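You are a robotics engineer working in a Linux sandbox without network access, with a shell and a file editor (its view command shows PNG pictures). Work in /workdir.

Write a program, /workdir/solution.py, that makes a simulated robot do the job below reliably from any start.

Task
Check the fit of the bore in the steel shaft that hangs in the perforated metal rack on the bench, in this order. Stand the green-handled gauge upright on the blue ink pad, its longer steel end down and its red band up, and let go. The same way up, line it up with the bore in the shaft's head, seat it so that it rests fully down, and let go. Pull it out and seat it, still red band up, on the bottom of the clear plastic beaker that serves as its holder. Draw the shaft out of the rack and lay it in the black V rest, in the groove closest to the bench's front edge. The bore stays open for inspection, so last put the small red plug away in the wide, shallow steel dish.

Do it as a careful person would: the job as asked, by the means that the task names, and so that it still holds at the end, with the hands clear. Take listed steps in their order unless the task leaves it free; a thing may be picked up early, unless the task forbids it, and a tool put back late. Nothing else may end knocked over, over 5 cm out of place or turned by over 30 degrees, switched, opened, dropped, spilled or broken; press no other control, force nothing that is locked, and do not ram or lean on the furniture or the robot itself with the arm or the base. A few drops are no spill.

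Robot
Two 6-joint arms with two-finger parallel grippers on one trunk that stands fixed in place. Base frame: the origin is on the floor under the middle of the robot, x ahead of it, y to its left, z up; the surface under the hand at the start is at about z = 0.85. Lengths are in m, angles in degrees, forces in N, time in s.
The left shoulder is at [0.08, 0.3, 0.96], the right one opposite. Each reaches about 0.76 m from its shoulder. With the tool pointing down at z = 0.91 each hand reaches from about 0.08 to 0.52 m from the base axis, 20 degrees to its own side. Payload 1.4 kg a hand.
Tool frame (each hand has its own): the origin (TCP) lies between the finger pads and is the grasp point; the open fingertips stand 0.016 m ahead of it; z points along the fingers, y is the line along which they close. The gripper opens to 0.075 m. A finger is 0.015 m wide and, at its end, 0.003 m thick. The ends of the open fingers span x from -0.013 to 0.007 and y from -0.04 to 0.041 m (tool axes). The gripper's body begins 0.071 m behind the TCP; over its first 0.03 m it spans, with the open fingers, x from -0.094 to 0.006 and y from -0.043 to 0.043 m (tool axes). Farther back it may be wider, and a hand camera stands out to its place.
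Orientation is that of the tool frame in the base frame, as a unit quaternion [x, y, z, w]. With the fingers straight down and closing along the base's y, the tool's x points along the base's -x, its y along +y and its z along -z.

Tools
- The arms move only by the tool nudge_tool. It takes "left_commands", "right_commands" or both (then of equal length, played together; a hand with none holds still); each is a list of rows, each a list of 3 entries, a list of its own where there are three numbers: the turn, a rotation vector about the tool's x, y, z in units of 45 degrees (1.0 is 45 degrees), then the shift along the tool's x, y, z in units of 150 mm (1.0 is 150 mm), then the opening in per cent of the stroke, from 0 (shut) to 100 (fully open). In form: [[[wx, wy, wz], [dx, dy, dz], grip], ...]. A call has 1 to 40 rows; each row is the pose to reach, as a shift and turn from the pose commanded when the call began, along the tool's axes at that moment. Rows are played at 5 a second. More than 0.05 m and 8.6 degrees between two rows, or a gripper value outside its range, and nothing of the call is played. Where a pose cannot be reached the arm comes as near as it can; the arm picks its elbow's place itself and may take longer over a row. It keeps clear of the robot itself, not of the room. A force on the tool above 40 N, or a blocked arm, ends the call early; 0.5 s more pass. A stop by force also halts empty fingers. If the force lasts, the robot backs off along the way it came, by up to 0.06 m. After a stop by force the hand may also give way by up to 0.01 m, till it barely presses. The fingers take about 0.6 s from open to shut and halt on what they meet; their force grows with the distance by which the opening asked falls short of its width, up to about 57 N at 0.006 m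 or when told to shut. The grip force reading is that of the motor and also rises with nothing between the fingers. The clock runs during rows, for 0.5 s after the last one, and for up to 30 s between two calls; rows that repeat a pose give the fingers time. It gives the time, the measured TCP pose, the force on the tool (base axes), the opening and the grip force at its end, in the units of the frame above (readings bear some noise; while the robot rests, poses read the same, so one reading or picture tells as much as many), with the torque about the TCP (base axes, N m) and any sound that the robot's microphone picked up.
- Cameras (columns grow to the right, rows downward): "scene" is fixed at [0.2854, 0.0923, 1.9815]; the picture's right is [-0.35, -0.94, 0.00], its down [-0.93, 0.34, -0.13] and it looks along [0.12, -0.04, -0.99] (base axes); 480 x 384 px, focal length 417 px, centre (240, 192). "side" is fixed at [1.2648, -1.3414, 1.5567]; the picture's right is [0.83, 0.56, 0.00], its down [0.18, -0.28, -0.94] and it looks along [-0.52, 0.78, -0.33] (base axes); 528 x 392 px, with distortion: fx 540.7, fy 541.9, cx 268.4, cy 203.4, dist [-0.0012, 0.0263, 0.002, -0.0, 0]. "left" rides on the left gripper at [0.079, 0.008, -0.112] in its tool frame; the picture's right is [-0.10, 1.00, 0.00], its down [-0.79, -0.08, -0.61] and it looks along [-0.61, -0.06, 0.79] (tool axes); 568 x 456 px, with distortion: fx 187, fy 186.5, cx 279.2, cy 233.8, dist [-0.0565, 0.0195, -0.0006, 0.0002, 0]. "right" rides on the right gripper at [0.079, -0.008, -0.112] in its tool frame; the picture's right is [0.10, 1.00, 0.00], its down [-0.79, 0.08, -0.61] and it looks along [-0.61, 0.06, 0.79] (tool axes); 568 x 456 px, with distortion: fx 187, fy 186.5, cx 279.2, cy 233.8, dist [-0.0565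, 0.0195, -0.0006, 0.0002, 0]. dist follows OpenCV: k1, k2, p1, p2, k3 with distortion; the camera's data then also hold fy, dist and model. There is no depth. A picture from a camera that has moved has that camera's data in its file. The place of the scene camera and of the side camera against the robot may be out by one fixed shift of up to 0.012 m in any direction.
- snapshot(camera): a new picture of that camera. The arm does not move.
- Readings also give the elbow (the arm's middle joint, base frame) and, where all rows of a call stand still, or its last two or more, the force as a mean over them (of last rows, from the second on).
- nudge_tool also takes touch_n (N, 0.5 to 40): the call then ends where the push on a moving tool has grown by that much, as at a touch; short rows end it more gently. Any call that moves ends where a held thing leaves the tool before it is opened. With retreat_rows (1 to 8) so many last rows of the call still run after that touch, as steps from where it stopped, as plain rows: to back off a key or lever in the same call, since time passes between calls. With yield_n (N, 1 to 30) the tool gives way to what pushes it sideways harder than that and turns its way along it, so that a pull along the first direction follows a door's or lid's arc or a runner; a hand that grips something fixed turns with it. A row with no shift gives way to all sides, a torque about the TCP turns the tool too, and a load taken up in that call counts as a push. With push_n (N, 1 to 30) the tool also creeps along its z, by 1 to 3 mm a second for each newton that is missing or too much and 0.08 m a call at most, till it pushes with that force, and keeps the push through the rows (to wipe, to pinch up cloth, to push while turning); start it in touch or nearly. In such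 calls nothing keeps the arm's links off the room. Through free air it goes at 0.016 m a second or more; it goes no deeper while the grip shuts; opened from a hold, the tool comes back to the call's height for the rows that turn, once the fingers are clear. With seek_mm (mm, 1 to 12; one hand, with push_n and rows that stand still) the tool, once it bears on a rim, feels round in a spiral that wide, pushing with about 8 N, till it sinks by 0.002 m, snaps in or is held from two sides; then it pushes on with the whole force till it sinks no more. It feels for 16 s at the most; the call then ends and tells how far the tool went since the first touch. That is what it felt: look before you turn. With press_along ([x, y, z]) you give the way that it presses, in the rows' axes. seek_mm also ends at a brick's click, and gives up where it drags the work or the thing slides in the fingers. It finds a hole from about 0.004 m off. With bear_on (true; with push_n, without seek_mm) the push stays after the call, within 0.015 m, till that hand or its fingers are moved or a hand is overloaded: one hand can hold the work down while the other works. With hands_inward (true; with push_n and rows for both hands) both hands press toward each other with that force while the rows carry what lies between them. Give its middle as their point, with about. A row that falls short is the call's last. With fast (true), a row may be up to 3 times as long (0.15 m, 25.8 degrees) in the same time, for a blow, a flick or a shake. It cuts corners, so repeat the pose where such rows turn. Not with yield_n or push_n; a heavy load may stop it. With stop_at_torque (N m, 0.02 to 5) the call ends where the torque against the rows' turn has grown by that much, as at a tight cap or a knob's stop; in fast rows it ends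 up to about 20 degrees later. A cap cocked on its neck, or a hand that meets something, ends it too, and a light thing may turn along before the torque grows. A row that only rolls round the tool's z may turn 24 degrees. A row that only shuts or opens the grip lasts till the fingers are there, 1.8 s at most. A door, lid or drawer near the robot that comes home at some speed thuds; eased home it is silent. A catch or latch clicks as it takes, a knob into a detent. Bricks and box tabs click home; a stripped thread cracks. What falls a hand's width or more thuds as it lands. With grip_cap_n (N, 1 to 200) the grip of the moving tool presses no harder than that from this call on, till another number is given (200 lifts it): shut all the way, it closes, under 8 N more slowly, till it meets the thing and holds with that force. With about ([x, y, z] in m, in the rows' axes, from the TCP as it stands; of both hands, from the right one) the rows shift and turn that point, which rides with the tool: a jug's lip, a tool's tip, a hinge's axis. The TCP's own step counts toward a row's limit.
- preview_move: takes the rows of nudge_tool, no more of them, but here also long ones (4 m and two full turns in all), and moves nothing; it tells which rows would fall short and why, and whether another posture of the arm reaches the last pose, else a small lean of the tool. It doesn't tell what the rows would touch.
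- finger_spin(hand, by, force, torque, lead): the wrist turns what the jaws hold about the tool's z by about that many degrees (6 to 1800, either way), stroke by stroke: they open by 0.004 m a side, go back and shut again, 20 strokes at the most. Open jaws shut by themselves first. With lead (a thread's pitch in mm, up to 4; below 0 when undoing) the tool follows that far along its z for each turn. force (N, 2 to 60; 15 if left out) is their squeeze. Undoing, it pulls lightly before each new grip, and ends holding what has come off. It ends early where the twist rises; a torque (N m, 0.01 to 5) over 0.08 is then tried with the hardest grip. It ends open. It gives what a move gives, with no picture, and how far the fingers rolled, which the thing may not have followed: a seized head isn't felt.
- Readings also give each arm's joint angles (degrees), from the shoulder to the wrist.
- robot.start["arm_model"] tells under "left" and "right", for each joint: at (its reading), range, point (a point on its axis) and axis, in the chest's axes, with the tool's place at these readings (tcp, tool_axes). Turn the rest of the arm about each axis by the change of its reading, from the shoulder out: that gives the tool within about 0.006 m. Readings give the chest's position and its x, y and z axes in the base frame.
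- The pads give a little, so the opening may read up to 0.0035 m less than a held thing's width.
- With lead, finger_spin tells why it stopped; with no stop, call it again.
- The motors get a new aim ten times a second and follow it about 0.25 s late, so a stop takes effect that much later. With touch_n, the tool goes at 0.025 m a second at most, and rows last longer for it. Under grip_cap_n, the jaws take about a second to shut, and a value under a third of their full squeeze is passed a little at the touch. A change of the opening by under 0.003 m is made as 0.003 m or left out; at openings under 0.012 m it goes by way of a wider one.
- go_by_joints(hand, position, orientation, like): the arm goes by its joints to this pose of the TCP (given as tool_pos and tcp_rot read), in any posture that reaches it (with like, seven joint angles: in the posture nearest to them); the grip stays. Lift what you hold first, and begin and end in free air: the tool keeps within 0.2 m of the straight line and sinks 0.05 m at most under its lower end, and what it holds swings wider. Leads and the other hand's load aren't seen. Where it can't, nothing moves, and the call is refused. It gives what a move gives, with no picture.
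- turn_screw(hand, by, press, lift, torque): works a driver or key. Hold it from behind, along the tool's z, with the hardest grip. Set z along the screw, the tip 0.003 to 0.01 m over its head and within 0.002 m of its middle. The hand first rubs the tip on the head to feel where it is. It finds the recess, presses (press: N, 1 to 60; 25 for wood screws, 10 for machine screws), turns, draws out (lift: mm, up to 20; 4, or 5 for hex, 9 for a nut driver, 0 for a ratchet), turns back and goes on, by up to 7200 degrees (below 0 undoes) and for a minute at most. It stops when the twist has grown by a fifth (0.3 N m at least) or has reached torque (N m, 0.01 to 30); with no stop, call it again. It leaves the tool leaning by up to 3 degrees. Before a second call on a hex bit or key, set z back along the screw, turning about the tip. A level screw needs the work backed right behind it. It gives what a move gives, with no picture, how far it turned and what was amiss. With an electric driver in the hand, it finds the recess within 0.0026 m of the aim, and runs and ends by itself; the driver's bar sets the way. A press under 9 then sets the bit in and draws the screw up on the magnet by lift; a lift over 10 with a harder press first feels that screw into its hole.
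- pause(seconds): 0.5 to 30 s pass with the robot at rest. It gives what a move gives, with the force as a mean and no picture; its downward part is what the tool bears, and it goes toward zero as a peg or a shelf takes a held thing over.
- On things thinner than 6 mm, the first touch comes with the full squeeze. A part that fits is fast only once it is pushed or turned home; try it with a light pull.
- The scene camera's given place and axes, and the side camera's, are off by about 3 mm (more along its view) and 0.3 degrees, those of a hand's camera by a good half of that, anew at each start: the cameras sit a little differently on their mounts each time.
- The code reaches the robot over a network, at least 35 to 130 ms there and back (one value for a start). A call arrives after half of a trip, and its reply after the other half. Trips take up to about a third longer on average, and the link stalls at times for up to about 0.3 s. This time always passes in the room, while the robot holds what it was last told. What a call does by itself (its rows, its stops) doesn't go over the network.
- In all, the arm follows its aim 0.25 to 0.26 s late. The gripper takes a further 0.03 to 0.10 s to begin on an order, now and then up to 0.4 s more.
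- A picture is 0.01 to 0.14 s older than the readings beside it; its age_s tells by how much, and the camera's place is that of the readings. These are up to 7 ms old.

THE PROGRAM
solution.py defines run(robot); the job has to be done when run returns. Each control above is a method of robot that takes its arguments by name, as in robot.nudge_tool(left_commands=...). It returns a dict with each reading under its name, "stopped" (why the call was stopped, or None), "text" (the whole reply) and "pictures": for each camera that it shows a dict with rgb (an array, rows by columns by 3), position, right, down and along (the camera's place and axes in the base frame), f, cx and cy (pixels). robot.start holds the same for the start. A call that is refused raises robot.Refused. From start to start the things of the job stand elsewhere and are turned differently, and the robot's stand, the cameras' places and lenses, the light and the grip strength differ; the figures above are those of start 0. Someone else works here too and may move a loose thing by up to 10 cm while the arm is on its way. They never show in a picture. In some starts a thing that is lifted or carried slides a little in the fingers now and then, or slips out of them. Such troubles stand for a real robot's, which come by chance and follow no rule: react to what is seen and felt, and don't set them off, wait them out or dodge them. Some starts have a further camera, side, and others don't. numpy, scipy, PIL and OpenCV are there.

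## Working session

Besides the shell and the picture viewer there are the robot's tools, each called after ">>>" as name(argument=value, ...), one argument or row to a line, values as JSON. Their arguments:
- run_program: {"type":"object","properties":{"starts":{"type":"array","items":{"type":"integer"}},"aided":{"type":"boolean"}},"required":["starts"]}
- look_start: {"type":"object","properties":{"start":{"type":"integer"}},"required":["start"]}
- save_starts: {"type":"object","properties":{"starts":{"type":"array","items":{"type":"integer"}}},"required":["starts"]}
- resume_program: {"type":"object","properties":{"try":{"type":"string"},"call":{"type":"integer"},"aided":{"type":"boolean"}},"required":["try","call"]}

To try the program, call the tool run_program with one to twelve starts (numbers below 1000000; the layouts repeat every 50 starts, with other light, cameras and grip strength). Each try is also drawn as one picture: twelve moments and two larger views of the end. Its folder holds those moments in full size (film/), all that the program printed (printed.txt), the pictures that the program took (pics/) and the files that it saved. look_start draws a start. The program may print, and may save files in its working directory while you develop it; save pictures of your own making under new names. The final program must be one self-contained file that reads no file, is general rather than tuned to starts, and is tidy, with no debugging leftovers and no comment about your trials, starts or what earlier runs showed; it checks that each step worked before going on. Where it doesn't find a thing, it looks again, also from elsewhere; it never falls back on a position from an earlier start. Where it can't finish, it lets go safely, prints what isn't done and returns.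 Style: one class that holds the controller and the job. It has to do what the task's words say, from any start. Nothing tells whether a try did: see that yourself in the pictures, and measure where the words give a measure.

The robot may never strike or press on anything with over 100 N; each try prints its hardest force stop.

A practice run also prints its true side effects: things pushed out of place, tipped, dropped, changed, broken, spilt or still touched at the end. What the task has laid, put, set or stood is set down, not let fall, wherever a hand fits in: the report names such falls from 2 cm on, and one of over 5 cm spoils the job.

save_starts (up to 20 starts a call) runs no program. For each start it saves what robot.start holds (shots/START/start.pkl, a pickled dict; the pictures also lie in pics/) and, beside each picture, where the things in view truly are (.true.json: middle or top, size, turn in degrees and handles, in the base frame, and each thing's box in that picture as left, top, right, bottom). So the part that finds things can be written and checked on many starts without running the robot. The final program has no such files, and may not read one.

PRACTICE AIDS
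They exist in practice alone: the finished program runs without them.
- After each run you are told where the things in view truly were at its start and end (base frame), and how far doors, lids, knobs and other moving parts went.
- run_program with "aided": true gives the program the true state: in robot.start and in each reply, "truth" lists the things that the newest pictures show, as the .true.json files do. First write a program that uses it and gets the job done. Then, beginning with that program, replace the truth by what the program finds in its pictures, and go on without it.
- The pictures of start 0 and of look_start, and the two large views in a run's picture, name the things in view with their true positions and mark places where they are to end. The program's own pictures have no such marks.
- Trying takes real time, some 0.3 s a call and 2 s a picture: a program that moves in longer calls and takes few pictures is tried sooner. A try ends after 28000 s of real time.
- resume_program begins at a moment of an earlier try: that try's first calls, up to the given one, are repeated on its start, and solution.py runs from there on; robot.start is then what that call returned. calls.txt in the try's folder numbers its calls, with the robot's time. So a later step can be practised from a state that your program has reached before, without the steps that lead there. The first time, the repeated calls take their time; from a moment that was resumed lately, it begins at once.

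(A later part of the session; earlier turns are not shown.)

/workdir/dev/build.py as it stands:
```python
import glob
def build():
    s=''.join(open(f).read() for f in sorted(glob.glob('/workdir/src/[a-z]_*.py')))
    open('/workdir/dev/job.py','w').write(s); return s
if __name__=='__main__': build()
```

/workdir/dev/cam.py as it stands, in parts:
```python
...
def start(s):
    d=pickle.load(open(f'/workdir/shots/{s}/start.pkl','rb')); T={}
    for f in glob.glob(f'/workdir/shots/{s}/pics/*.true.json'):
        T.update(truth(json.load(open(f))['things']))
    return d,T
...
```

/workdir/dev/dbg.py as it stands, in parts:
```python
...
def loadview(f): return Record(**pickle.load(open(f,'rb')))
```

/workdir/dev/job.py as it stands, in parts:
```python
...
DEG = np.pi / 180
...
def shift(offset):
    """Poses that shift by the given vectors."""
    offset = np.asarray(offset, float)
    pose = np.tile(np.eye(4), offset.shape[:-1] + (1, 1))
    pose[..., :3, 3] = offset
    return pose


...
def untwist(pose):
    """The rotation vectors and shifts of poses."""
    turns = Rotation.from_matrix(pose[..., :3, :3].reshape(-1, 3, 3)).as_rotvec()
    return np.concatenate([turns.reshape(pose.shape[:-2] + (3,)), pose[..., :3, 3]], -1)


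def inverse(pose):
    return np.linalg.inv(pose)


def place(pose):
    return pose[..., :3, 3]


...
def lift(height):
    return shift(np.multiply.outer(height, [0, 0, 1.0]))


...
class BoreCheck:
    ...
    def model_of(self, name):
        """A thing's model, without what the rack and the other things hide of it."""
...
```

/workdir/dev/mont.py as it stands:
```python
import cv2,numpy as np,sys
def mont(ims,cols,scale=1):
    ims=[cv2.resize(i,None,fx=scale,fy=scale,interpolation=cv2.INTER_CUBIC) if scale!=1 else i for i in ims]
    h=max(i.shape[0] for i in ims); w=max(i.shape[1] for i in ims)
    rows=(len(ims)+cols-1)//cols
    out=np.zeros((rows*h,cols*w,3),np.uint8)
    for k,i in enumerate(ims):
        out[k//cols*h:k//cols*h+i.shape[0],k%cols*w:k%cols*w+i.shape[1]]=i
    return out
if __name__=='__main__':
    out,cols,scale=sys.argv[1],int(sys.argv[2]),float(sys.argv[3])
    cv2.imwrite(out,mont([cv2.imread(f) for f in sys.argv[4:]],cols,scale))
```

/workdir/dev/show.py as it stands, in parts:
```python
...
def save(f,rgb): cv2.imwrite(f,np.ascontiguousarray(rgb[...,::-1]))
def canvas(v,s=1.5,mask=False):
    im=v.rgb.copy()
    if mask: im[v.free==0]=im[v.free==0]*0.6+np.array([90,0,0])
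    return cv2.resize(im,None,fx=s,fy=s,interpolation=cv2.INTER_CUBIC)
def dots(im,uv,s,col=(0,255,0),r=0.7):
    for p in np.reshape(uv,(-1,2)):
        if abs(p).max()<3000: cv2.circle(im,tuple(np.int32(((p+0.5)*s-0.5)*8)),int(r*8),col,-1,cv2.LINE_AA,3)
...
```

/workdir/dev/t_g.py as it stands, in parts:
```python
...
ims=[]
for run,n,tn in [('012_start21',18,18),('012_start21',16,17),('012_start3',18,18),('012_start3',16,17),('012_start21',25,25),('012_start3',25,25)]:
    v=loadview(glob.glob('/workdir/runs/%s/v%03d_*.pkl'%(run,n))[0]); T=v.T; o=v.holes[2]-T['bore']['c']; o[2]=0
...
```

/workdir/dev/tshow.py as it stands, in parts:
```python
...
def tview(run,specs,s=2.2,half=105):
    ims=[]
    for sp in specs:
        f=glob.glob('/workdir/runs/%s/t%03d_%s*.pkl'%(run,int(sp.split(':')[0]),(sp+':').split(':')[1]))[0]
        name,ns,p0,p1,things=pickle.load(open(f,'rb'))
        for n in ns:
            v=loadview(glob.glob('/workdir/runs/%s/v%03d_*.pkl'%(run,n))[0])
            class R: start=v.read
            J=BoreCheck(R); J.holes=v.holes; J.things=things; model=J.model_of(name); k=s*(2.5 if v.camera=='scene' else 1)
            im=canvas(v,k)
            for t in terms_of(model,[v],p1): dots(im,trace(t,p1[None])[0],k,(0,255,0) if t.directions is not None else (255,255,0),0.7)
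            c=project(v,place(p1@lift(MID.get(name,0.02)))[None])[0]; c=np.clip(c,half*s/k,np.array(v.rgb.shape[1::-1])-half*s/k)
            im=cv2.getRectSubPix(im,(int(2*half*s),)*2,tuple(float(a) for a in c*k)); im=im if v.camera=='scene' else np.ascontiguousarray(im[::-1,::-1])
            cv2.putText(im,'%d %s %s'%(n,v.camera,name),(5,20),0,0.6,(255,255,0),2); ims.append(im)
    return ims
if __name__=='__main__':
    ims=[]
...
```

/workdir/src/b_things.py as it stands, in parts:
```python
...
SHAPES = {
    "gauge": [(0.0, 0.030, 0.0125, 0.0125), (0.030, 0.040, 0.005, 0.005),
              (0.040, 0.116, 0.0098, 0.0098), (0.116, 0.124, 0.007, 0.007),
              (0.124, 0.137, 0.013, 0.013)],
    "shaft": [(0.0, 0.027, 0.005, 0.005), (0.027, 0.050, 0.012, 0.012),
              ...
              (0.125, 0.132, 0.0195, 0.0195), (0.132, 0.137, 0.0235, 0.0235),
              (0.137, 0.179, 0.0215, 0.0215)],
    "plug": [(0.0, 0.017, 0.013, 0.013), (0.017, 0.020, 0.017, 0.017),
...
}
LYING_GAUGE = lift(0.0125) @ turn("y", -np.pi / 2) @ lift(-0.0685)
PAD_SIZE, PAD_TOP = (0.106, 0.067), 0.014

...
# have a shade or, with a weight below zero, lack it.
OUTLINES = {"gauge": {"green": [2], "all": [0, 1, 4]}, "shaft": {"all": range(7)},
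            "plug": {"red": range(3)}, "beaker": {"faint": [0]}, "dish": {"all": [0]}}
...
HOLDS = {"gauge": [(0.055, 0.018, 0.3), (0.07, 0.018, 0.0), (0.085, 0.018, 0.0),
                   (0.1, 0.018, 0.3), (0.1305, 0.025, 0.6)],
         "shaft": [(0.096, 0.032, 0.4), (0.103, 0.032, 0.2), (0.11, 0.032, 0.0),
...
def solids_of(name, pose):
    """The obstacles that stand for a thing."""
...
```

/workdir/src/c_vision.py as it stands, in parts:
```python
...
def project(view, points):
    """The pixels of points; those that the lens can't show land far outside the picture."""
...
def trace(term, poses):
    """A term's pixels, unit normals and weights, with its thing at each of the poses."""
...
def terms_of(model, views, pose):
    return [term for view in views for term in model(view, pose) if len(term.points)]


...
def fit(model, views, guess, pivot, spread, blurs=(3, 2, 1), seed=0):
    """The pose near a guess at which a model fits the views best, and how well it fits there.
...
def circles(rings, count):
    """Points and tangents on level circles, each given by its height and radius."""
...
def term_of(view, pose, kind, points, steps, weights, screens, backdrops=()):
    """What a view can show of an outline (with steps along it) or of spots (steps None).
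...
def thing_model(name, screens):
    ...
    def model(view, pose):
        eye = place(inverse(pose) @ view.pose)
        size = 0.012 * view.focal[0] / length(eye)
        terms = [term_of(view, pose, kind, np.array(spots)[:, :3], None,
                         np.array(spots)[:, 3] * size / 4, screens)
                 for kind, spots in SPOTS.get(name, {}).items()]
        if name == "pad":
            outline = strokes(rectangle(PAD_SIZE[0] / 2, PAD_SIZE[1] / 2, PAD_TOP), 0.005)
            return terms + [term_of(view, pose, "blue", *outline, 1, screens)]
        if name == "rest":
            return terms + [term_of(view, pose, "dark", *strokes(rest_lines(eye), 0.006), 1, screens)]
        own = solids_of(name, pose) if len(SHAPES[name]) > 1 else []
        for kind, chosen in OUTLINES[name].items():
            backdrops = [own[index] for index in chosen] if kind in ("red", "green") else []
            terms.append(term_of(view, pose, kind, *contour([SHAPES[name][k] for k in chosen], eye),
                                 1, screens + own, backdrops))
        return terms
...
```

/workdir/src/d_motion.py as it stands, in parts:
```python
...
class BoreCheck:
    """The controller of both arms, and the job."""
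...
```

```bash
cd /workdir; cut -c1-230 runs/012_start21/log.txt | sed -n '30,140p'
```

```text
   sight True change [-0.27  0.17  0.01] [ 0.1 -0.1  2.2] resid [-0.14  0.13  0.01] [0.3 0.  1.1] err [ 0.72  0.08 -0.12 -3.02  1.71 -0.07] [-8.8 -9.  -0.8] [-0.04  0.03  0.09] [-3.5  1.9  1.9]
  > park left
  > travel left
   #19 t38.4 l n20 at [ 280.3  559.2 1150.9] miss [ 0.3 -0.8  0.9] dq [-0.17 -0.08 -0.1   0.08 -0.1   0.05] F [0.1, -0.8, -2.7] gap 75.0   3.5s
  > travel right
   #20 t42.9 r n20 at [ 554.2 -137.6 1139.5] miss [ 0.5 -0.7 -0.5] dq [-0.07 -0.35  0.83 -0.77  0.   -0.19] F [-10.6, -0.3, -6.3] gap 75.0   3.2s
   #21 t43.7 r n1 at [ 554.1 -137.6 1139.7] miss [ 0.4 -0.7 -0.3] dq [-0.03 -0.56  1.11 -0.96  0.22 -0.08] F [-6.1, 0.3, -4.7] gap 75.0   0.5s
   #22 look 5 right
   sight True change [-1.32 -2.37  0.55] [-0.4  7.4  4.2] resid [-0.01 -0.02 -0.01] [0.  0.1 0. ] err [-0.2   0.36 -0.15  1.21  1.78  2.15] [ 4.6 -4.9  1.3] [-0.   -0.01 -0.  ] [0.1 0.2 0. ]
  > travel right
   #23 t48.4 r n13 at [ 561.    -7.7 1116.6] miss [ 0.2 -0.1 -3.4] dq [-0.02  0.24  0.    0.27  0.07  0.27] F [4.8, 1.9, 2.1] gap 75.0   2.7s
   #24 t49.2 r n1 at [ 561.    -7.6 1116.5] miss [ 0.2 -0.1 -3.5] dq [-0.08  0.2   0.15  0.1  -0.16  0.2 ] F [2.4, 0.9, 0.6] gap 75.0   0.4s
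   #25 look 6 right
   sight True change [0.11 0.33 0.29] [ 0.7  0.5 -0.8] resid [0.07 0.15 0.15] [ 0.   0.2 -0.2] err [-0.    0.4  -0.08  1.19  1.76  2.22] [ 4.4 -6.1  1.6] [-0.03  0.02  0.02] [-0.   0.5  0.2]
  > travel right
   #26 t54.0 r n13 at [ 408.9   17.8 1125.6] miss [ 1.3  1.6 -4.5] dq [-0.05  0.38  0.37 -0.45 -0.07  0.17] F [-0.6, -2.6, -2.5] gap 75.0   2.7s
   #27 t54.7 r n1 at [ 408.7   17.6 1125.8] miss [ 1.1  1.4 -4.3] dq [-0.08  0.3   0.41 -0.43 -0.2   0.18] F [-1.6, -3.4, -3.6] gap 75.0   0.4s
   #28 look 7 right
   sight True change [-0.29 -0.1  -0.16] [ 1.6 -0.3  0.1] resid [-0.16 -0.03 -0.13] [ 0.4 -0.   0.2] err [ 0.09  0.43 -0.12  1.11  1.77  2.27] [ 4.  -7.3  1.1] [-0.05 -0.02 -0.02] [0.4 0.6 0.6]
  > travel right
   #29 t59.5 r n13 at [ 375.5 -243.4 1080.3] miss [ 0.7 -0.5  0.3] dq [-0.1   0.15 -0.21  0.09 -0.03 -0.19] F [2.7, 0.0, 2.2] gap 75.0   2.7s
   #30 t60.2 r n1 at [ 375.6 -243.4 1080.2] miss [ 0.8 -0.5  0.3] dq [-0.13  0.05 -0.06 -0.1  -0.07 -0.06] F [2.9, -0.6, 2.0] gap 75.0   0.6s
   #31 look 8 right
   sight True change [-0.49 -0.09 -0.32] [ 0.3 -2.7  1.9] resid [-0.29 -0.06 -0.18] [-0.4 -1.5  0.8] err [0.04 0.07 0.26 0.95 1.59 2.19] [ 4.6 -6.5 -0. ] [-0.03 -0.09 -0.07] [0.2 0.8 1. ]
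  > park right
  > travel right
   #32 t66.9 r n22 at [ 279.7 -558.7 1151.8] miss [-0.3  1.3  1.8] dq [ 0.05 -0.34  0.01 -0.01 -0.19 -0.32] F [-0.6, 3.0, -4.6] gap 75.0   5.0s
 locate gauge True [468.  -28.2 862.5] err [ 0.   0.5 -0.5] tilt 90.0 true 90
 locate shaft True [602.5  24.1 858. ] err [-0.   0.3 -0. ] tilt 0.0 true 0
 locate plug True [414.  22. 850.] err [-0.5  0.2  0. ] tilt 0.0 true 0
 locate pad True [ 399.  -208.1  850. ] err [0.5 1.1 0. ] tilt 0.0 true None
 locate beaker True [ 515.8 -173.7  850. ] err [2.3 0.5 0. ] tilt 0.0 true 0
 locate dish True [440.2 169.5 850. ] err [-1.3 -0.3  0. ] tilt 0.0 true 0
 locate rest True [ 561.3 -308.2  850. ] err [-1.2 -0.   0. ] tilt 0.0 true None
PLAN gauge pad r:bench g 91 l 160 p 70 q5  12 q6  40 | r:pad g 91 l 160 p 20 q5 -71 q6  79 2.1s
  > take gauge
  > park left
  > grasp gauge
  > travel right
   #33 t91.7 r n23 at [358.8 -27.7 921.4] miss [ 0.1 -0.2  0.7] dq [-0.06 -0.19  0.13 -0.09 -0.04  0.14] F [2.0, 1.1, 2.6] gap 52.0   15.9s
  > settle right
   #34 look 9 right
 track gauge [9] True q 0.52 moved [-1.4  1.8 -0.4] [ 0.46 -0.  ] err [-1.3  1.8 -0.9] tilt 90.0 true 90
   #35 t94.4 r n9 at [375.7 -26.4 869.8] miss [-0.4  0.1  1.2] dq [ 0.13 -0.13 -0.09  0.28  0.3   0.43] F [-0.3, 0.5, 1.4] gap 52.0   1.9s
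  > settle right
   #36 t95.7 r n3 at [375.3 -27.  867. ] miss [-0.8 -0.5 -1.6] dq [ 0.04 -0.07  0.48 -0.37  0.05  0.02] F [-3.1, -1.8, 1.2] gap 20.6   1.3s
  > bear {'right': 2.0}
   #37 t97.3 r n5 at [375.5 -26.9 867.4] miss [-0.6 -0.4 -1.2] dq [ 0.04 -0.05  0.35 -0.27  0.05  0.01] F [-2.9, -1.6, -1.2] gap 20.6   1.4s
   #38 t99.4 r n8 at [372.9 -28.7 901.7] miss [-3.2 -2.2 -6.9] dq [-0.    0.67  0.41  0.27 -0.21  0.04] F [-0.7, 0.6, -6.3] gap 20.6   2.3s
   #39 look 10 right
 track gauge [10] True q 0.46 moved [-1.4  1.   0.4] [-0.03  1.4 ] err [-2.1  0.5  2.4] tilt 87.5 true 89
PLAN gauge pad r:pad g 90 l 160 p 21 q5 -70 q6  82 0.8s
  > put gauge
  > travel right
   #40 t106.8 r n27 at [ 396.3 -210.1 1009.4] miss [-1.1  0.2 -4.8] dq [ 0.07  0.05  0.21 -0.26  1.23 -0.51] F [-1.2, 1.0, -2.0] gap 20.4   6.7s
  > settle right
   #41 t107.8 r n2 at [ 396.5 -210.5 1010.4] miss [-0.9 -0.3 -3.7] dq [-0.05 -0.14  0.52 -0.4   0.79  0.66] F [0.8, 0.1, -3.7] gap 20.4   1.1s
   #42 look 11 right
   #43 look 12 scene
 track gauge [11, 12] True q 0.45 moved [0.8 4.3 0.2] [-0.02  1.65] err [-0.3 -0.1  3. ] tilt 1.1 true 3
 track pad [11, 12] True q 0.72 moved [ 0.3 -1.4 -0. ] [-0.  0.] err [ 0.8 -0.3  0. ] tilt 0.0 true None
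   #44 t110.1 r n6 at [ 397.3 -213.7  983.9] miss [-0.2 -0.3 -0. ] dq [-0.1  -0.11  0.46 -0.57 -0.4   0.48] F [0.1, 0.8, -1.4] gap 20.4   2.2s
  > settle right
   #45 look 13 right
   #46 look 14 scene
 track gauge [13, 14] True q 0.42 moved [ 0.  -0.  -0.4] [-0.1  -0.13] err [-0.2 -0.4  2.1] tilt 0.4 true 3
 track pad [13, 14] True q 0.69 moved [ 0.  -0.1  0. ] [-0. -0.] err [ 0.8 -0.5  0. ] tilt 0.0 true None
   #47 t112.7 r n7 at [ 397.4 -213.9  957.1] miss [ 0.1 -0.2  2.8] dq [-0.05 -0.34 -0.1   0.38 -0.23  0.25] F [-0.4, 0.3, 0.4] gap 20.4   2.8s
  > bear {'right': -2.0}
   #48 t114.2 r n5 at [ 397.6 -213.9  955.7] miss [ 0.2 -0.3  1.4] dq [-0.09 -0.06  0.18 -0.24 -0.58  0.36] F [1.2, -1.6, 4.8] gap 20.4   1.6s
   #49 look 15 right
  > bear {'right': 0.0}
   #50 t115.8 r n5 at [ 397.  -214.1  956.3] miss [-0.3 -0.5  1.9] dq [-0.16  0.26 -0.06  0.46 -0.96 -0.56] F [-1.9, 1.6, 1.3] gap 20.4   1.9s
   #51 t117.2 r n3 at [ 397.3 -213.9  955.6] miss [-0.1 -0.3  1.3] dq [-0.11  0.07  0.19 -0.21 -0.78 -0.09] F [0.1, 0.5, 0.4] gap 58.3   1.7s
  > back_off right
   #52 t119.9 r n11 at [ 388.6 -262.3  977.7] miss [1.  1.1 1.9] dq [ 0.19  0.32 -0.23  0.5  -0.86 -0.38] F [-3.2, 2.7, -0.2] gap 58.3   2.4s
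   #53 look 16 right
   #54 look 17 scene
 track gauge [16, 17] True q 0.45 moved [-0.7 -0.2 -1.6] [-0.22 -0.77] err [-1.1  0.4 -1.2] tilt 0.8 true 0
PLAN gauge bore r:pad g 66 l  20 p 20 q5  47 q6  23 | r:bore g 66 l  20 p 20 q5   0 q6  -2 1.4s
  > take gauge
  > park left
  > grasp gauge
  > travel right
   #55 t134.3 r n34 at [ 351.6 -195.4  947.7] miss [-0.4  0.1  0.7] dq [-0.12 -0.3  -0.28  0.87 -0.39  0.38] F [3.0, 3.5, -0.1] gap 58.3   13.1s
  > settle right
   #56 look 18 right
 track gauge [18] True q 0.54 moved [ 0.5  0.6 -0.5] [-0.  0.] err [-0.6  1.  -1.6] tilt 0.8 true 0
   #57 t137.6 r n12 at [ 399.6 -211.4  925.2] miss [-1.9 -0.3 -2.5] dq [ 0.05 -0.04  0.16  0.6  -0.22  0.04] F [-2.7, -1.0, 0.4] gap 58.3   3.0s
  > settle right
   #58 t139.2 r n3 at [ 400.4 -211.5  925.4] miss [-1.1 -0.4 -2.3] dq [ 0.02  0.17  0.08  0.29 -0.15 -0.4 ] F [-1.7, -0.7, 0.7] gap 17.8   1.7s
  > bear {'right': 2.0}
   #59 t140.7 r n5 at [ 401.1 -211.4  926.2] miss [-0.4 -0.3 -1.5] dq [ 0.01  0.23 -0.04  0.17 -0.04 -0.41] F [-1.2, 0.0, -2.0] gap 17.8   1.7s
   #60 t142.7 r n7 at [ 399.3 -212.6  953.2] miss [-2.2 -1.5 -4.5] dq [-0.05  0.09  0.57  0.04 -0.23 -0.48] F [0.4, 0.6, -7.0] gap 17.8   2.3s
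   #61 look 19 right
 track gauge [19] True q 0.52 moved [-0.6  0.7  0.1] [-2.86  1.16] err [-5.3  0.1 -0.7] tilt 2.9 true 1
PLAN gauge bore r:bore g 63 l  20 p 23 q5   0 q6  -2 0.6s
  > put gauge
  > travel right
   #62 t149.7 r n25 at [ 605.6   27.9 1109.1] miss [-1.8  0.5 -5. ] dq [ 0.11 -0.34  1.22 -0.17  0.01  0.17] F [-0.8, -0.4, -4.0] gap 17.8   7.1s
  > watch left
  > travel left
   #63 t154.7 l n22 at [ 551.7   86.  1110.3] miss [ 0.6  0.6 -0.7] dq [ 0.07  0.1  -0.09  0.15 -0.06 -0.11] F [-0.1, -0.5, 2.5] gap 75.0   5.8s
  > settle right
   #64 t155.7 r n2 at [ 606.7   27.2 1109.9] miss [-0.7 -0.2 -4.2] dq [ 0.03  0.58 -0.82  1.17  0.06 -0.03] F [-3.0, -1.2, -2.9] gap 17.8   1.3s
   #65 t156.6 r n2 at [ 607.9   27.5 1112.3] miss [ 0.4  0.1 -1.8] dq [-0.06  0.8  -1.42  1.1  -0.17 -0.05] F [7.9, 5.8, 2.2] gap 17.8   0.9s
   #66 look 20 right
   #67 look 21 scene
   #68 look 22 left
   sight True change [ 0.31 -0.17 -0.18] [-2.   4.3 -1.3] resid [ 0.26 -0.13 -0.11] [-0.4  2.4 -0.6] err [ 0.68  0.08  0.48 -3.62  1.74 -0.1 ] [-11.   -7.5   1.9] [0.01 0.04 0.1 ] [-3.6  1.9  3.4]
 track gauge [20, 21, 22] True q 0.32 moved [ 1.1 -0.4 -0.8] [ 4.18 -1.05] err [ 2.5 -2.8  1.7] tilt 4.8 true 4
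```

```bash
cd /workdir; export OMP_NUM_THREADS=1 OPENBLAS_NUM_THREADS=1; python - <<'E'
import sys; sys.path.insert(0,'dev')
from cam import *
d,T=start(21)
for k,t in T.items(): print(k,{a:b for a,b in t.items() if a not in('c','box','name')})
E
cut -c1-230 runs/012_start21/log.txt | sed -n '140,200p'
```

```text
green plug gauge {'centre': [0.397, -0.02, 0.863], 'size': [0.028, 0.027, 0.137], 'yaw': -90.0, 'tilt': 90, 'foot_top_z': [0.85, 0.877]}
ink pad_top {'top': [0.396, -0.201, 0.864], 'size': [0.096, 0.058], 'yaw': 94.0}
bore {'top': [0.6, 0.032, 0.999], 'size': [0.028, 0.028], 'yaw': -90.0}
beaker_top {'top': [0.511, -0.166, 0.854], 'size': [0.041, 0.041], 'yaw': -31.0}
steel shaft {'centre': [0.6, 0.032, 0.948], 'size': [0.047, 0.047, 0.18], 'yaw': -16.0, 'tilt': 0, 'foot_top_z': [0.858, 1.038]}
black V rest front groove_top {'top': [0.56, -0.3, 0.868], 'size': [0.19, 0.05], 'yaw': -90.0}
red bore plug {'centre': [0.412, 0.03, 0.867], 'size': [0.034, 0.034, 0.034], 'yaw': -166.0, 'tilt': 0, 'foot_top_z': [0.85, 0.884]}
steel parts dish {'centre': [0.439, 0.178, 0.871], 'size': [0.15, 0.146, 0.042], 'yaw': 177.0, 'tilt': 0, 'foot_top_z': [0.85, 0.892]}
ink pad {'centre': [0.36, -0.203, 0.858], 'size': [0.11, 0.144, 0.016], 'yaw': 94.0, 'tilt': 0, 'foot_top_z': [0.85, 0.866]}
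plastic beaker {'centre': [0.511, -0.166, 0.893], 'size': [0.068, 0.066, 0.085], 'yaw': -31.0, 'tilt': 0, 'foot_top_z': [0.85, 0.935]}
right bench drawer {'centre': [0.433, -0.429, 0.74], 'handles': [[0.254, -0.43, 0.75]], 'moves': 'slides', 'axis': [-1.0, 0.0, 0.0], 'now': 0.0, 'shut_open': [0.0, 0.34]}
leak tester start button {'centre': [0.56, 0.528, 0.886], 'handles': [[0.556, 0.528, 0.886]], 'moves': 'slides', 'axis': [1.0, 0.0, 0.0], 'now': -0.0, 'shut_open': [0.0, 0.004]}
leak tester power switch {'centre': [0.557, 0.577, 0.879], 'handles': [[0.552, 0.577, 0.879]], 'moves': 'turns', 'axis': [1.0, 0.0, 0.0], 'pivot': [0.569, 0.577, 0.879], 'now': 0.0, 'shut_open': [0.0, 90.0]}
route card {'centre': [0.61, -0.65, 0.85], 'size': [0.127, 0.076, 0.0], 'yaw': -86.0, 'tilt': 0, 'foot_top_z': [0.85, 0.85]}
 track gauge [20, 21, 22] True q 0.32 moved [ 1.1 -0.4 -0.8] [ 4.18 -1.05] err [ 2.5 -2.8  1.7] tilt 4.8 true 4
 track shaft [20, 21, 22] True q 0.35 moved [ 1.9 -2.2 -0. ] [-0. -0.] err [ 1.8 -1.9 -0. ] tilt 0.0 true 0
   #69 t161.0 r n9 at [ 604.4   22.1 1103.9] miss [  0.1  -0.6 -11.4] dq [-0.06  0.78 -0.21  1.25 -0.08 -0.14] F [8.6, 6.0, 1.4] gap 17.8   4.3s
  > settle right
   #70 t161.9 r n2 at [ 604.5   22.4 1105. ] miss [  0.2  -0.3 -10.3] dq [-0.01  0.62  0.08  0.79  0.04 -0.12] F [1.6, 1.2, -4.2] gap 17.8   1.0s
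   #71 t162.9 r n2 at [ 604.6   22.3 1110.5] miss [ 0.2 -0.4 -4.7] dq [-0.1   0.01  0.7  -0.28 -0.28 -0.05] F [4.9, 3.5, -1.1] gap 17.8   1.0s
   #72 t163.8 r n2 at [ 603.9   22.1 1115.8] miss [-0.5 -0.6  0.6] dq [ 0.02 -0.2   0.18  0.02  0.15  0.08] F [2.7, 1.5, -2.0] gap 17.8   1.1s
   #73 look 23 right
   #74 look 24 scene
   #75 look 25 left
   sight True change [ 0.29 -0.14 -0.15] [-0.2  2.7 -1. ] resid [ 0.25 -0.11 -0.12] [ 0.1  1.8 -0.7] err [ 0.69  0.08  0.69 -3.8   1.79 -0.09] [-11.8  -6.9   2.8] [0.04 0.04 0.1 ] [-3.5  2.   4. ]
 track gauge [23, 24, 25] True q 0.36 moved [0.8 0.  0.6] [-0.05  0.24] err [ 2.8 -2.3  1.8] tilt 0.2 true 1
 track shaft [23, 24, 25] True q 0.36 moved [-0.3 -0.3 -0. ] [0. 0.] err [ 1.6 -2.1 -0. ] tilt 0.0 true 0
   #76 t169.1 r n13 at [ 606.7   24.7 1101.1] miss [ 2.6  2.1 38.7] dq [ 0.07 -1.79 -0.84 -3.25  0.13  0.05] F [4.0, 3.1, 2.1] gap 17.8   5.8s
  > bear {'right': -2.0}
   #77 t170.7 r n5 at [ 606.7   23.9 1099.2] miss [ 2.6  1.3 36.8] dq [-0.02 -1.78 -0.71 -3.09  0.04  0.12] F [4.2, 3.1, 5.6] gap 17.8   1.8s
   #78 look 26 right
  > bear {'right': 0.0}
   #79 t172.2 r n5 at [ 606.7   23.8 1100.2] miss [ 2.6  1.2 37.8] dq [ 0.01 -1.88 -0.61 -3.28  0.2   0.26] F [2.7, 1.2, 3.4] gap 17.8   2.0s
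   #80 t173.6 r n3 at [ 604.6   22.8 1094.6] miss [ 0.6  0.3 32.2] dq [ 0.05 -1.8  -0.76 -1.76  0.25  0.17] F [1.1, 1.5, 2.2] gap 57.9   1.3s
  > back_off right
   #81 t175.6 r n7 at [ 558.5   -4.6 1080.9] miss [-0.4 -0.6  0.1] dq [ 0.03 -0.18  0.28 -0.16  0.27  0.17] F [4.6, 2.5, 1.8] gap 57.9   3.0s
   #82 look 27 right
   #83 look 28 scene
   #84 look 29 left
 track gauge [27, 28, 29] False q 0.12 moved [0. 0. 0.] [0. 0.] err [38.6 29.9 -5.5] tilt 0.0 true 63
PLAN gauge beaker r:bore g127 l  10 p 10 q5   0 q6  -2 | r:beaker g127 l  10 p 10 q5  22 q6   2 1.3s
  > take gauge
  > park left
  > travel left
   #85 t182.5 l n22 at [ 279.7  559.2 1149.2] miss [-0.3 -0.8 -0.9] dq [ 0.08 -0.49  0.8  -0.53  0.11 -0.58] F [-2.4, -2.2, -6.7] gap 75.0   6.2s
  > grasp gauge
  > travel right
   #86 t183.5 r n2 at [ 560.2   -4.5 1137.7] miss [ 0.1 -0.8  2.3] dq [ 0.02 -0.17 -0.01 -0.14  0.38  0.18] F [1.1, 0.4, -0.4] gap 65.0   1.2s
  > settle right
   #87 look 30 right
 track gauge [30] False q 0.15 moved [0. 0. 0.] [0. 0.] err [124.6 146.9 203.5] tilt 0.0 true 90
Traceback (most recent call last):
  File "solution.py", line 6, in run
    try: J.work()
         ~~~~~~^^
  File "/workdir/dev/job.py", line 1321, in work
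    self.bring(name, kind)
    ~~~~~~~~~~^^^^^^^^^^^^
  File "/workdir/dev/job.py", line 1309, in bring
    self.take(name, self.plan(name, self.target(kind))[0])
    ~~~~~~~~~^^^^^^^^^^^^^^^^^^^^^^^^^^^^^^^^^^^^^^^^^^^^^
  File "/workdir/dev/dbg.py", line 55, in f
    print('  >',m,*[x for x in a if isinstance(x,(str,dict))]); return getattr(BoreCheck,m)(s,*a,**k)
                                                                       ~~~~~~~~~~~~~~~~~~~~^^^^^^^^^^
  File "/workdir/dev/job.py", line 1250, in take
    self.grasp(name, stance)
    ~~~~~~~~~~^^^^^^^^^^^^^^
  File "/workdir/dev/dbg.py", line 55, in f
    print('  >',m,*[x for x in a if isinstance(x,(str,dict))]); return getattr(BoreCheck,m)(s,*a,**k)
                                                                       ~~~~~~~~~~~~~~~~~~~~^^^^^^^^^^
  File "/workdir/dev/job.py", line 1232, in grasp
    raise Setback(f"the {name} isn't where it was")
job.Setback: the gauge isn't where it was
```

```bash
cd /workdir; export OMP_NUM_THREADS=1 OPENBLAS_NUM_THREADS=1; python - <<'E'
import re
p='src/b_things.py'; s=open(p).read()
s=s.replace('''    "gauge": [(0.0, 0.030, 0.0125, 0.0125), (0.030, 0.040, 0.005, 0.005),
              (0.040, 0.116, 0.0098, 0.0098), (0.116, 0.124, 0.007, 0.007),
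              (0.124, 0.137, 0.013, 0.013)],''','''    "gauge": [(0.0, 0.029, 0.0137, 0.0137), (0.029, 0.039, 0.0055, 0.0055),
              (0.039, 0.116, 0.0098, 0.0098), (0.116, 0.1235, 0.0065, 0.0065),
              (0.1235, 0.137, 0.0137, 0.0137)],''')
s=s.replace("LYING_GAUGE = lift(0.0125)","LYING_GAUGE = lift(0.0137)").replace("(0.1305, 0.025, 0.6)","(0.1305, 0.0274, 0.6)")
open(p,'w').write(s)
E
python dev/build.py; python dev/show.py 012_start21 2 1.6 23 25 26 20
```

```text
(no output)
```

View /workdir/v/a.png

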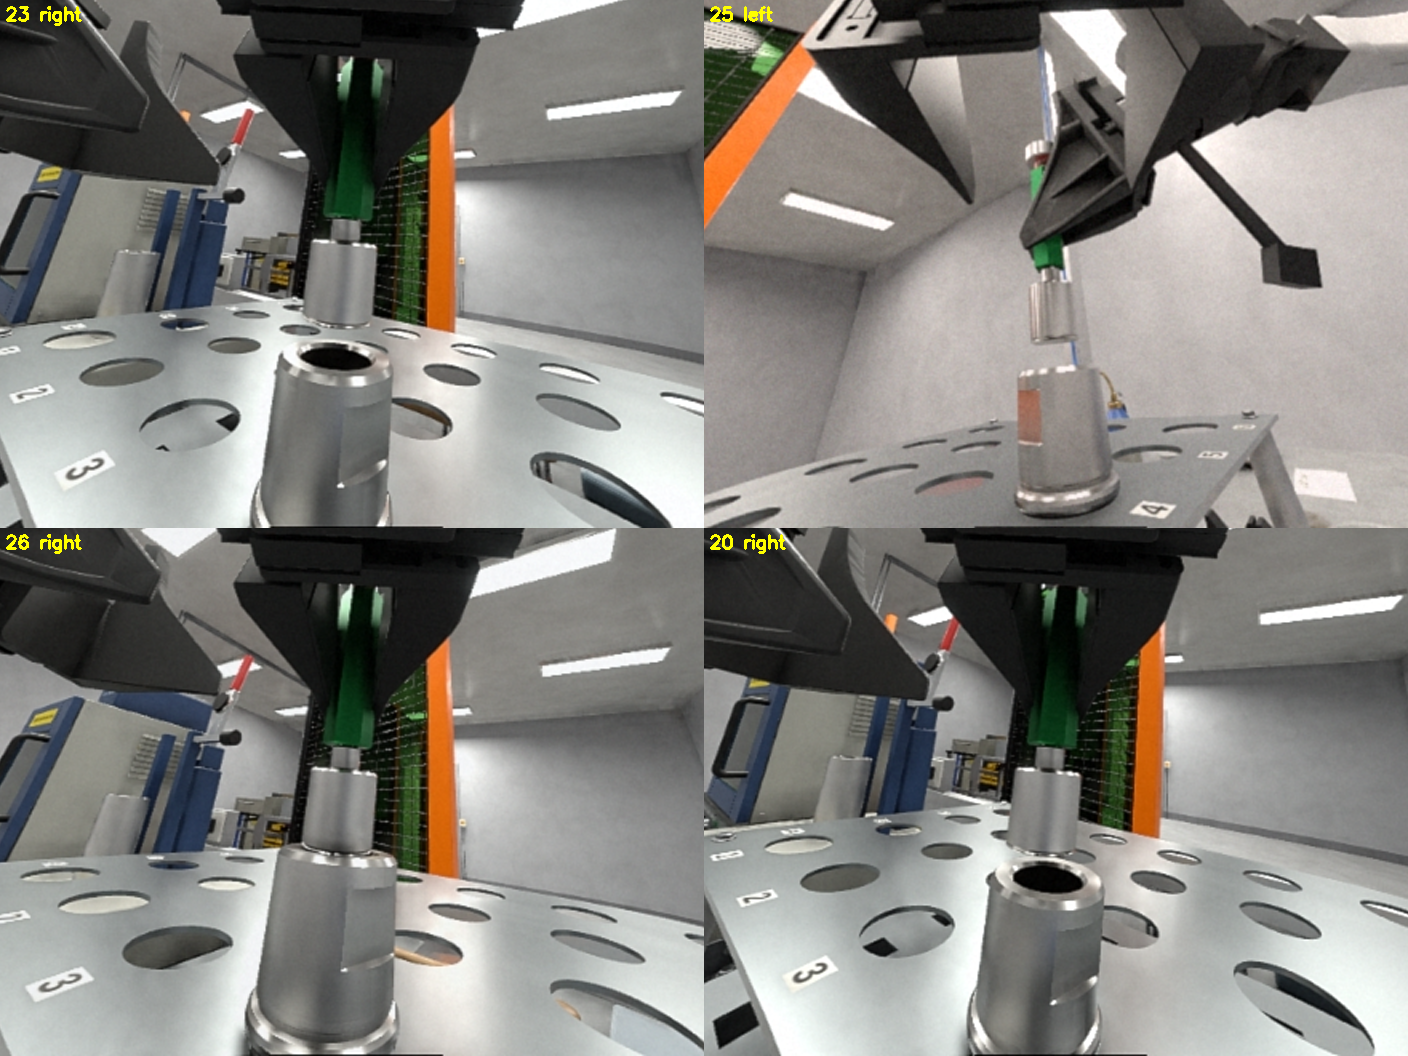

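```bash
cd /workdir; export OMP_NUM_THREADS=1 OPENBLAS_NUM_THREADS=1; python - <<'E'
p='src/b_things.py'; s=open(p).read()
s=s.replace('''              (0.137, 0.179, 0.0215, 0.0215)],''','''              (0.137, 0.178, 0.0215, 0.0215), (0.178, 0.180, 0.0215, 0.0195)],''')
s=s.replace('''"shaft": {"all": range(7)}''','''"shaft": {"all": range(8)}''')
s=s.replace('''PAD_SIZE, PAD_TOP''','''BORE_MOUTH = [(0.178, 0.014), (0.180, 0.016)]
PAD_SIZE, PAD_TOP''',1)
open(p,'w').write(s)
p='src/c_vision.py'; s=open(p).read()
s=s.replace('''        own = solids_of(name, pose) if''','''        if name == "shaft" and eye[2] > BORE_MOUTH[1][0]:
            points, steps = circles(BORE_MOUTH, 32)
            shown = (points[:, :2] @ eye[:2] > 0) == (np.arange(64) >= 32)
            terms.append(term_of(view, pose, "dark", points[shown], steps[shown], 1.5, screens))
        own = solids_of(name, pose) if''')
open(p,'w').write(s)
E
python dev/build.py; cat > dev/t_bore.py <<'E'
from tshow import *
def load(run,n): return loadview(glob.glob('/workdir/runs/%s/v%03d_*.pkl'%(run,n))[0])
def overlay(J,v,names,s=3.5,half=85,at=None):
    im=canvas(v,s)
    for name in names:
        for t in terms_of(J.model_of(name),[v],J.things[name]): dots(im,trace(t,J.things[name][None])[0],s,(0,255,0) if t.directions is not None else (255,255,0),0.8)
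    c=project(v,at[None])[0]
    im=cv2.getRectSubPix(im,(int(2*half*s*0.75),int(2*half*s*1.1)),tuple(float(a) for a in c*s)); im=np.ascontiguousarray(im[::-1,::-1])
    cv2.putText(im,'%d %s'%(v.n,v.camera),(5,20),0,0.6,(255,255,0),2); return im
if __name__=='__main__':
  ims=[]
  for run,pairs in [('012_start21',[(20,22),(23,25)]),('012_start3',eval(sys.argv[1]))]:
    for ns in pairs:
        V=[load(run,n) for n in ns]
        for v in V: v.pose=getattr(v,'pose0',v.pose)
        class R: start=V[0].read
        J=BoreCheck(R); J.holes=V[0].holes; J.things=V[-1].things; J.things['shaft']=shift(J.holes[2]-[0,0,0.132])
        S=J.things['shaft']
        for v in V:
            piv=shift(place(S@lift(0.17)))
            p,q=fit(J.model_of('shaft'),[v],S,piv,np.r_[[0.2*DEG]*3,[0.003]*3])
            print(run,v.n,'shaft q %.2f'%q,mm(place(p@lift(0.18))-place(S@lift(0.18))),dg(untwist(inverse(S)@p)[:2]))
            v.pose=S@inverse(p)@v.pose
        hand=V[0].camera; G=J.things['gauge']; T=V[0].T
        for W in (V[:1],V[1:],V):
            p,q=fit(J.model_of('gauge'),W,G,V[0].tools[hand],np.array([1.5,5,1.5,5,2,4])*([DEG]*3+[0.001]*3))
            print('   gauge q %.2f'%q,'mid-bore',mm(place(p@lift(0.0685))-place(S@lift(0.141))),'true',mm(T['green plug gauge']['c']-T['bore']['c']),'axis',dg(p[:2,2]),T['green plug gauge']['tilt'],'foot',mm(place(p)-place(S@lift(0.18))))
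        J.things['gauge']=p
        ims+=[overlay(J,v,['shaft','gauge'],at=place(S@lift(0.2))) for v in V]
  save('/workdir/v/a.png',mont(ims[-6:],3))
E
grep -n "look\|track" runs/012_start3/log.txt | tail -12 | cut -c1-150
```

```text
124:   #61 look 19 right
125: track gauge [19] True q 0.47 moved [ 0.8 -1.3  0.1] [0.14 0.5 ] err [ 0.8 -1.2 -0.7] tilt 1.3 true 2
136:   #66 look 20 right
137:   #67 look 21 scene
138:   #68 look 22 left
140: track gauge [20, 21, 22] True q 0.43 moved [-5.4 -0.1  0.7] [ 0.12 -0.13] err [-2.2  0.   2.4] tilt 0.1 true 1
141: track shaft [20, 21, 22] True q 0.38 moved [-0.2 -0.9  0. ] [-0.  0.] err [-0.8 -0.9  0. ] tilt 0.0 true 0
148:   #74 look 23 right
149:   #75 look 24 scene
150:   #76 look 25 left
152: track gauge [23, 24, 25] True q 0.40 moved [ 3.3  2.  -0.1] [-0.62  1.78] err [-0.4 -0.6  1.9] tilt 2.2 true 1
153: track shaft [23, 24, 25] True q 0.35 moved [ 0.3 -1.9 -0. ] [0. 0.] err [-0.5 -2.8 -0. ] tilt 0.0 true 0
```

```bash
cd /workdir/dev; export OMP_NUM_THREADS=1 OPENBLAS_NUM_THREADS=1; python t_bore.py "[(20,22),(23,25)]"
```

```text
012_start21 20 shaft q 0.41 [ 1.2 -3.5  2.7] [ 0.05 -0.14]
012_start21 22 shaft q 0.44 [ 7.3 -3.9 -0.7] [-0.01  0.02]
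   gauge q 0.46 mid-bore [ -0.    4.3 117.7] true [  3.   6. 116.] axis [2.45 0.95] 4 foot [-3.   3.2 10.3]
   gauge q 0.28 mid-bore [  4.2   5.3 118.9] true [  3.   6. 116.] axis [3.12 2.54] 4 foot [ 0.5  2.3 11.5]
   gauge q 0.38 mid-bore [  2.4   6.9 117.9] true [  3.   6. 116.] axis [3.09 2.37] 4 foot [-1.3  4.1 10.6]
012_start21 23 shaft q 0.46 [ 0.3 -3.1  3.1] [-0.05 -0.22]
012_start21 25 shaft q 0.44 [ 4.6 -3.8  0.3] [0.01 0.01]
   gauge q 0.48 mid-bore [ -2.9  -1.4 120.8] true [ -1.   0. 120.] axis [-0.6  -1.34] 1 foot [-2.2  0.2 13.3]
   gauge q 0.30 mid-bore [  0.4  -0.3 122.3] true [ -1.   0. 120.] axis [-1.53  0.36] 1 foot [ 2.2 -0.8 14.8]
   gauge q 0.42 mid-bore [ -0.7   0.9 121.2] true [ -1.   0. 120.] axis [-0.77 -0.48] 1 foot [ 0.2  1.5 13.8]
012_start3 20 shaft q 0.48 [-1.  -1.   2.5] [ 0.03 -0.14]
012_start3 22 shaft q 0.37 [-0.3  0.3  2.3] [ 0. -0.]
   gauge q 0.41 mid-bore [ -0.9   0.5 121. ] true [ -3.   0. 120.] axis [1.9  0.39] 1 foot [-3.1 -0.  13.5]
   gauge q 0.41 mid-bore [ -2.4  -1.8 118.5] true [ -3.   0. 120.] axis [-1.   -0.23] 1 foot [-1.2 -1.5 11. ]
   gauge q 0.42 mid-bore [ -2.8  -1.1 120.5] true [ -3.   0. 120.] axis [-0.31 -1.39] 1 foot [-2.4  0.6 13. ]
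012_start3 23 shaft q 0.45 [-0.1 -2.8  2.4] [ 0.02 -0.12]
012_start3 25 shaft q 0.38 [ 0.7 -4.   0.5] [0.01 0.  ]
   gauge q 0.48 mid-bore [  1.5   0.9 122.2] true [  1.   1. 121.] axis [1.6  0.11] 1 foot [-0.4  0.8 14.7]
   gauge q 0.40 mid-bore [  0.5   3.  121.9] true [  1.   1. 121.] axis [-1.31 -0.37] 1 foot [ 2.   3.5 14.4]
   gauge q 0.46 mid-bore [  1.6   0.8 122. ] true [  1.   1. 121.] axis [-0.43 -1.09] 1 foot [ 2.2  2.1 14.5]
```

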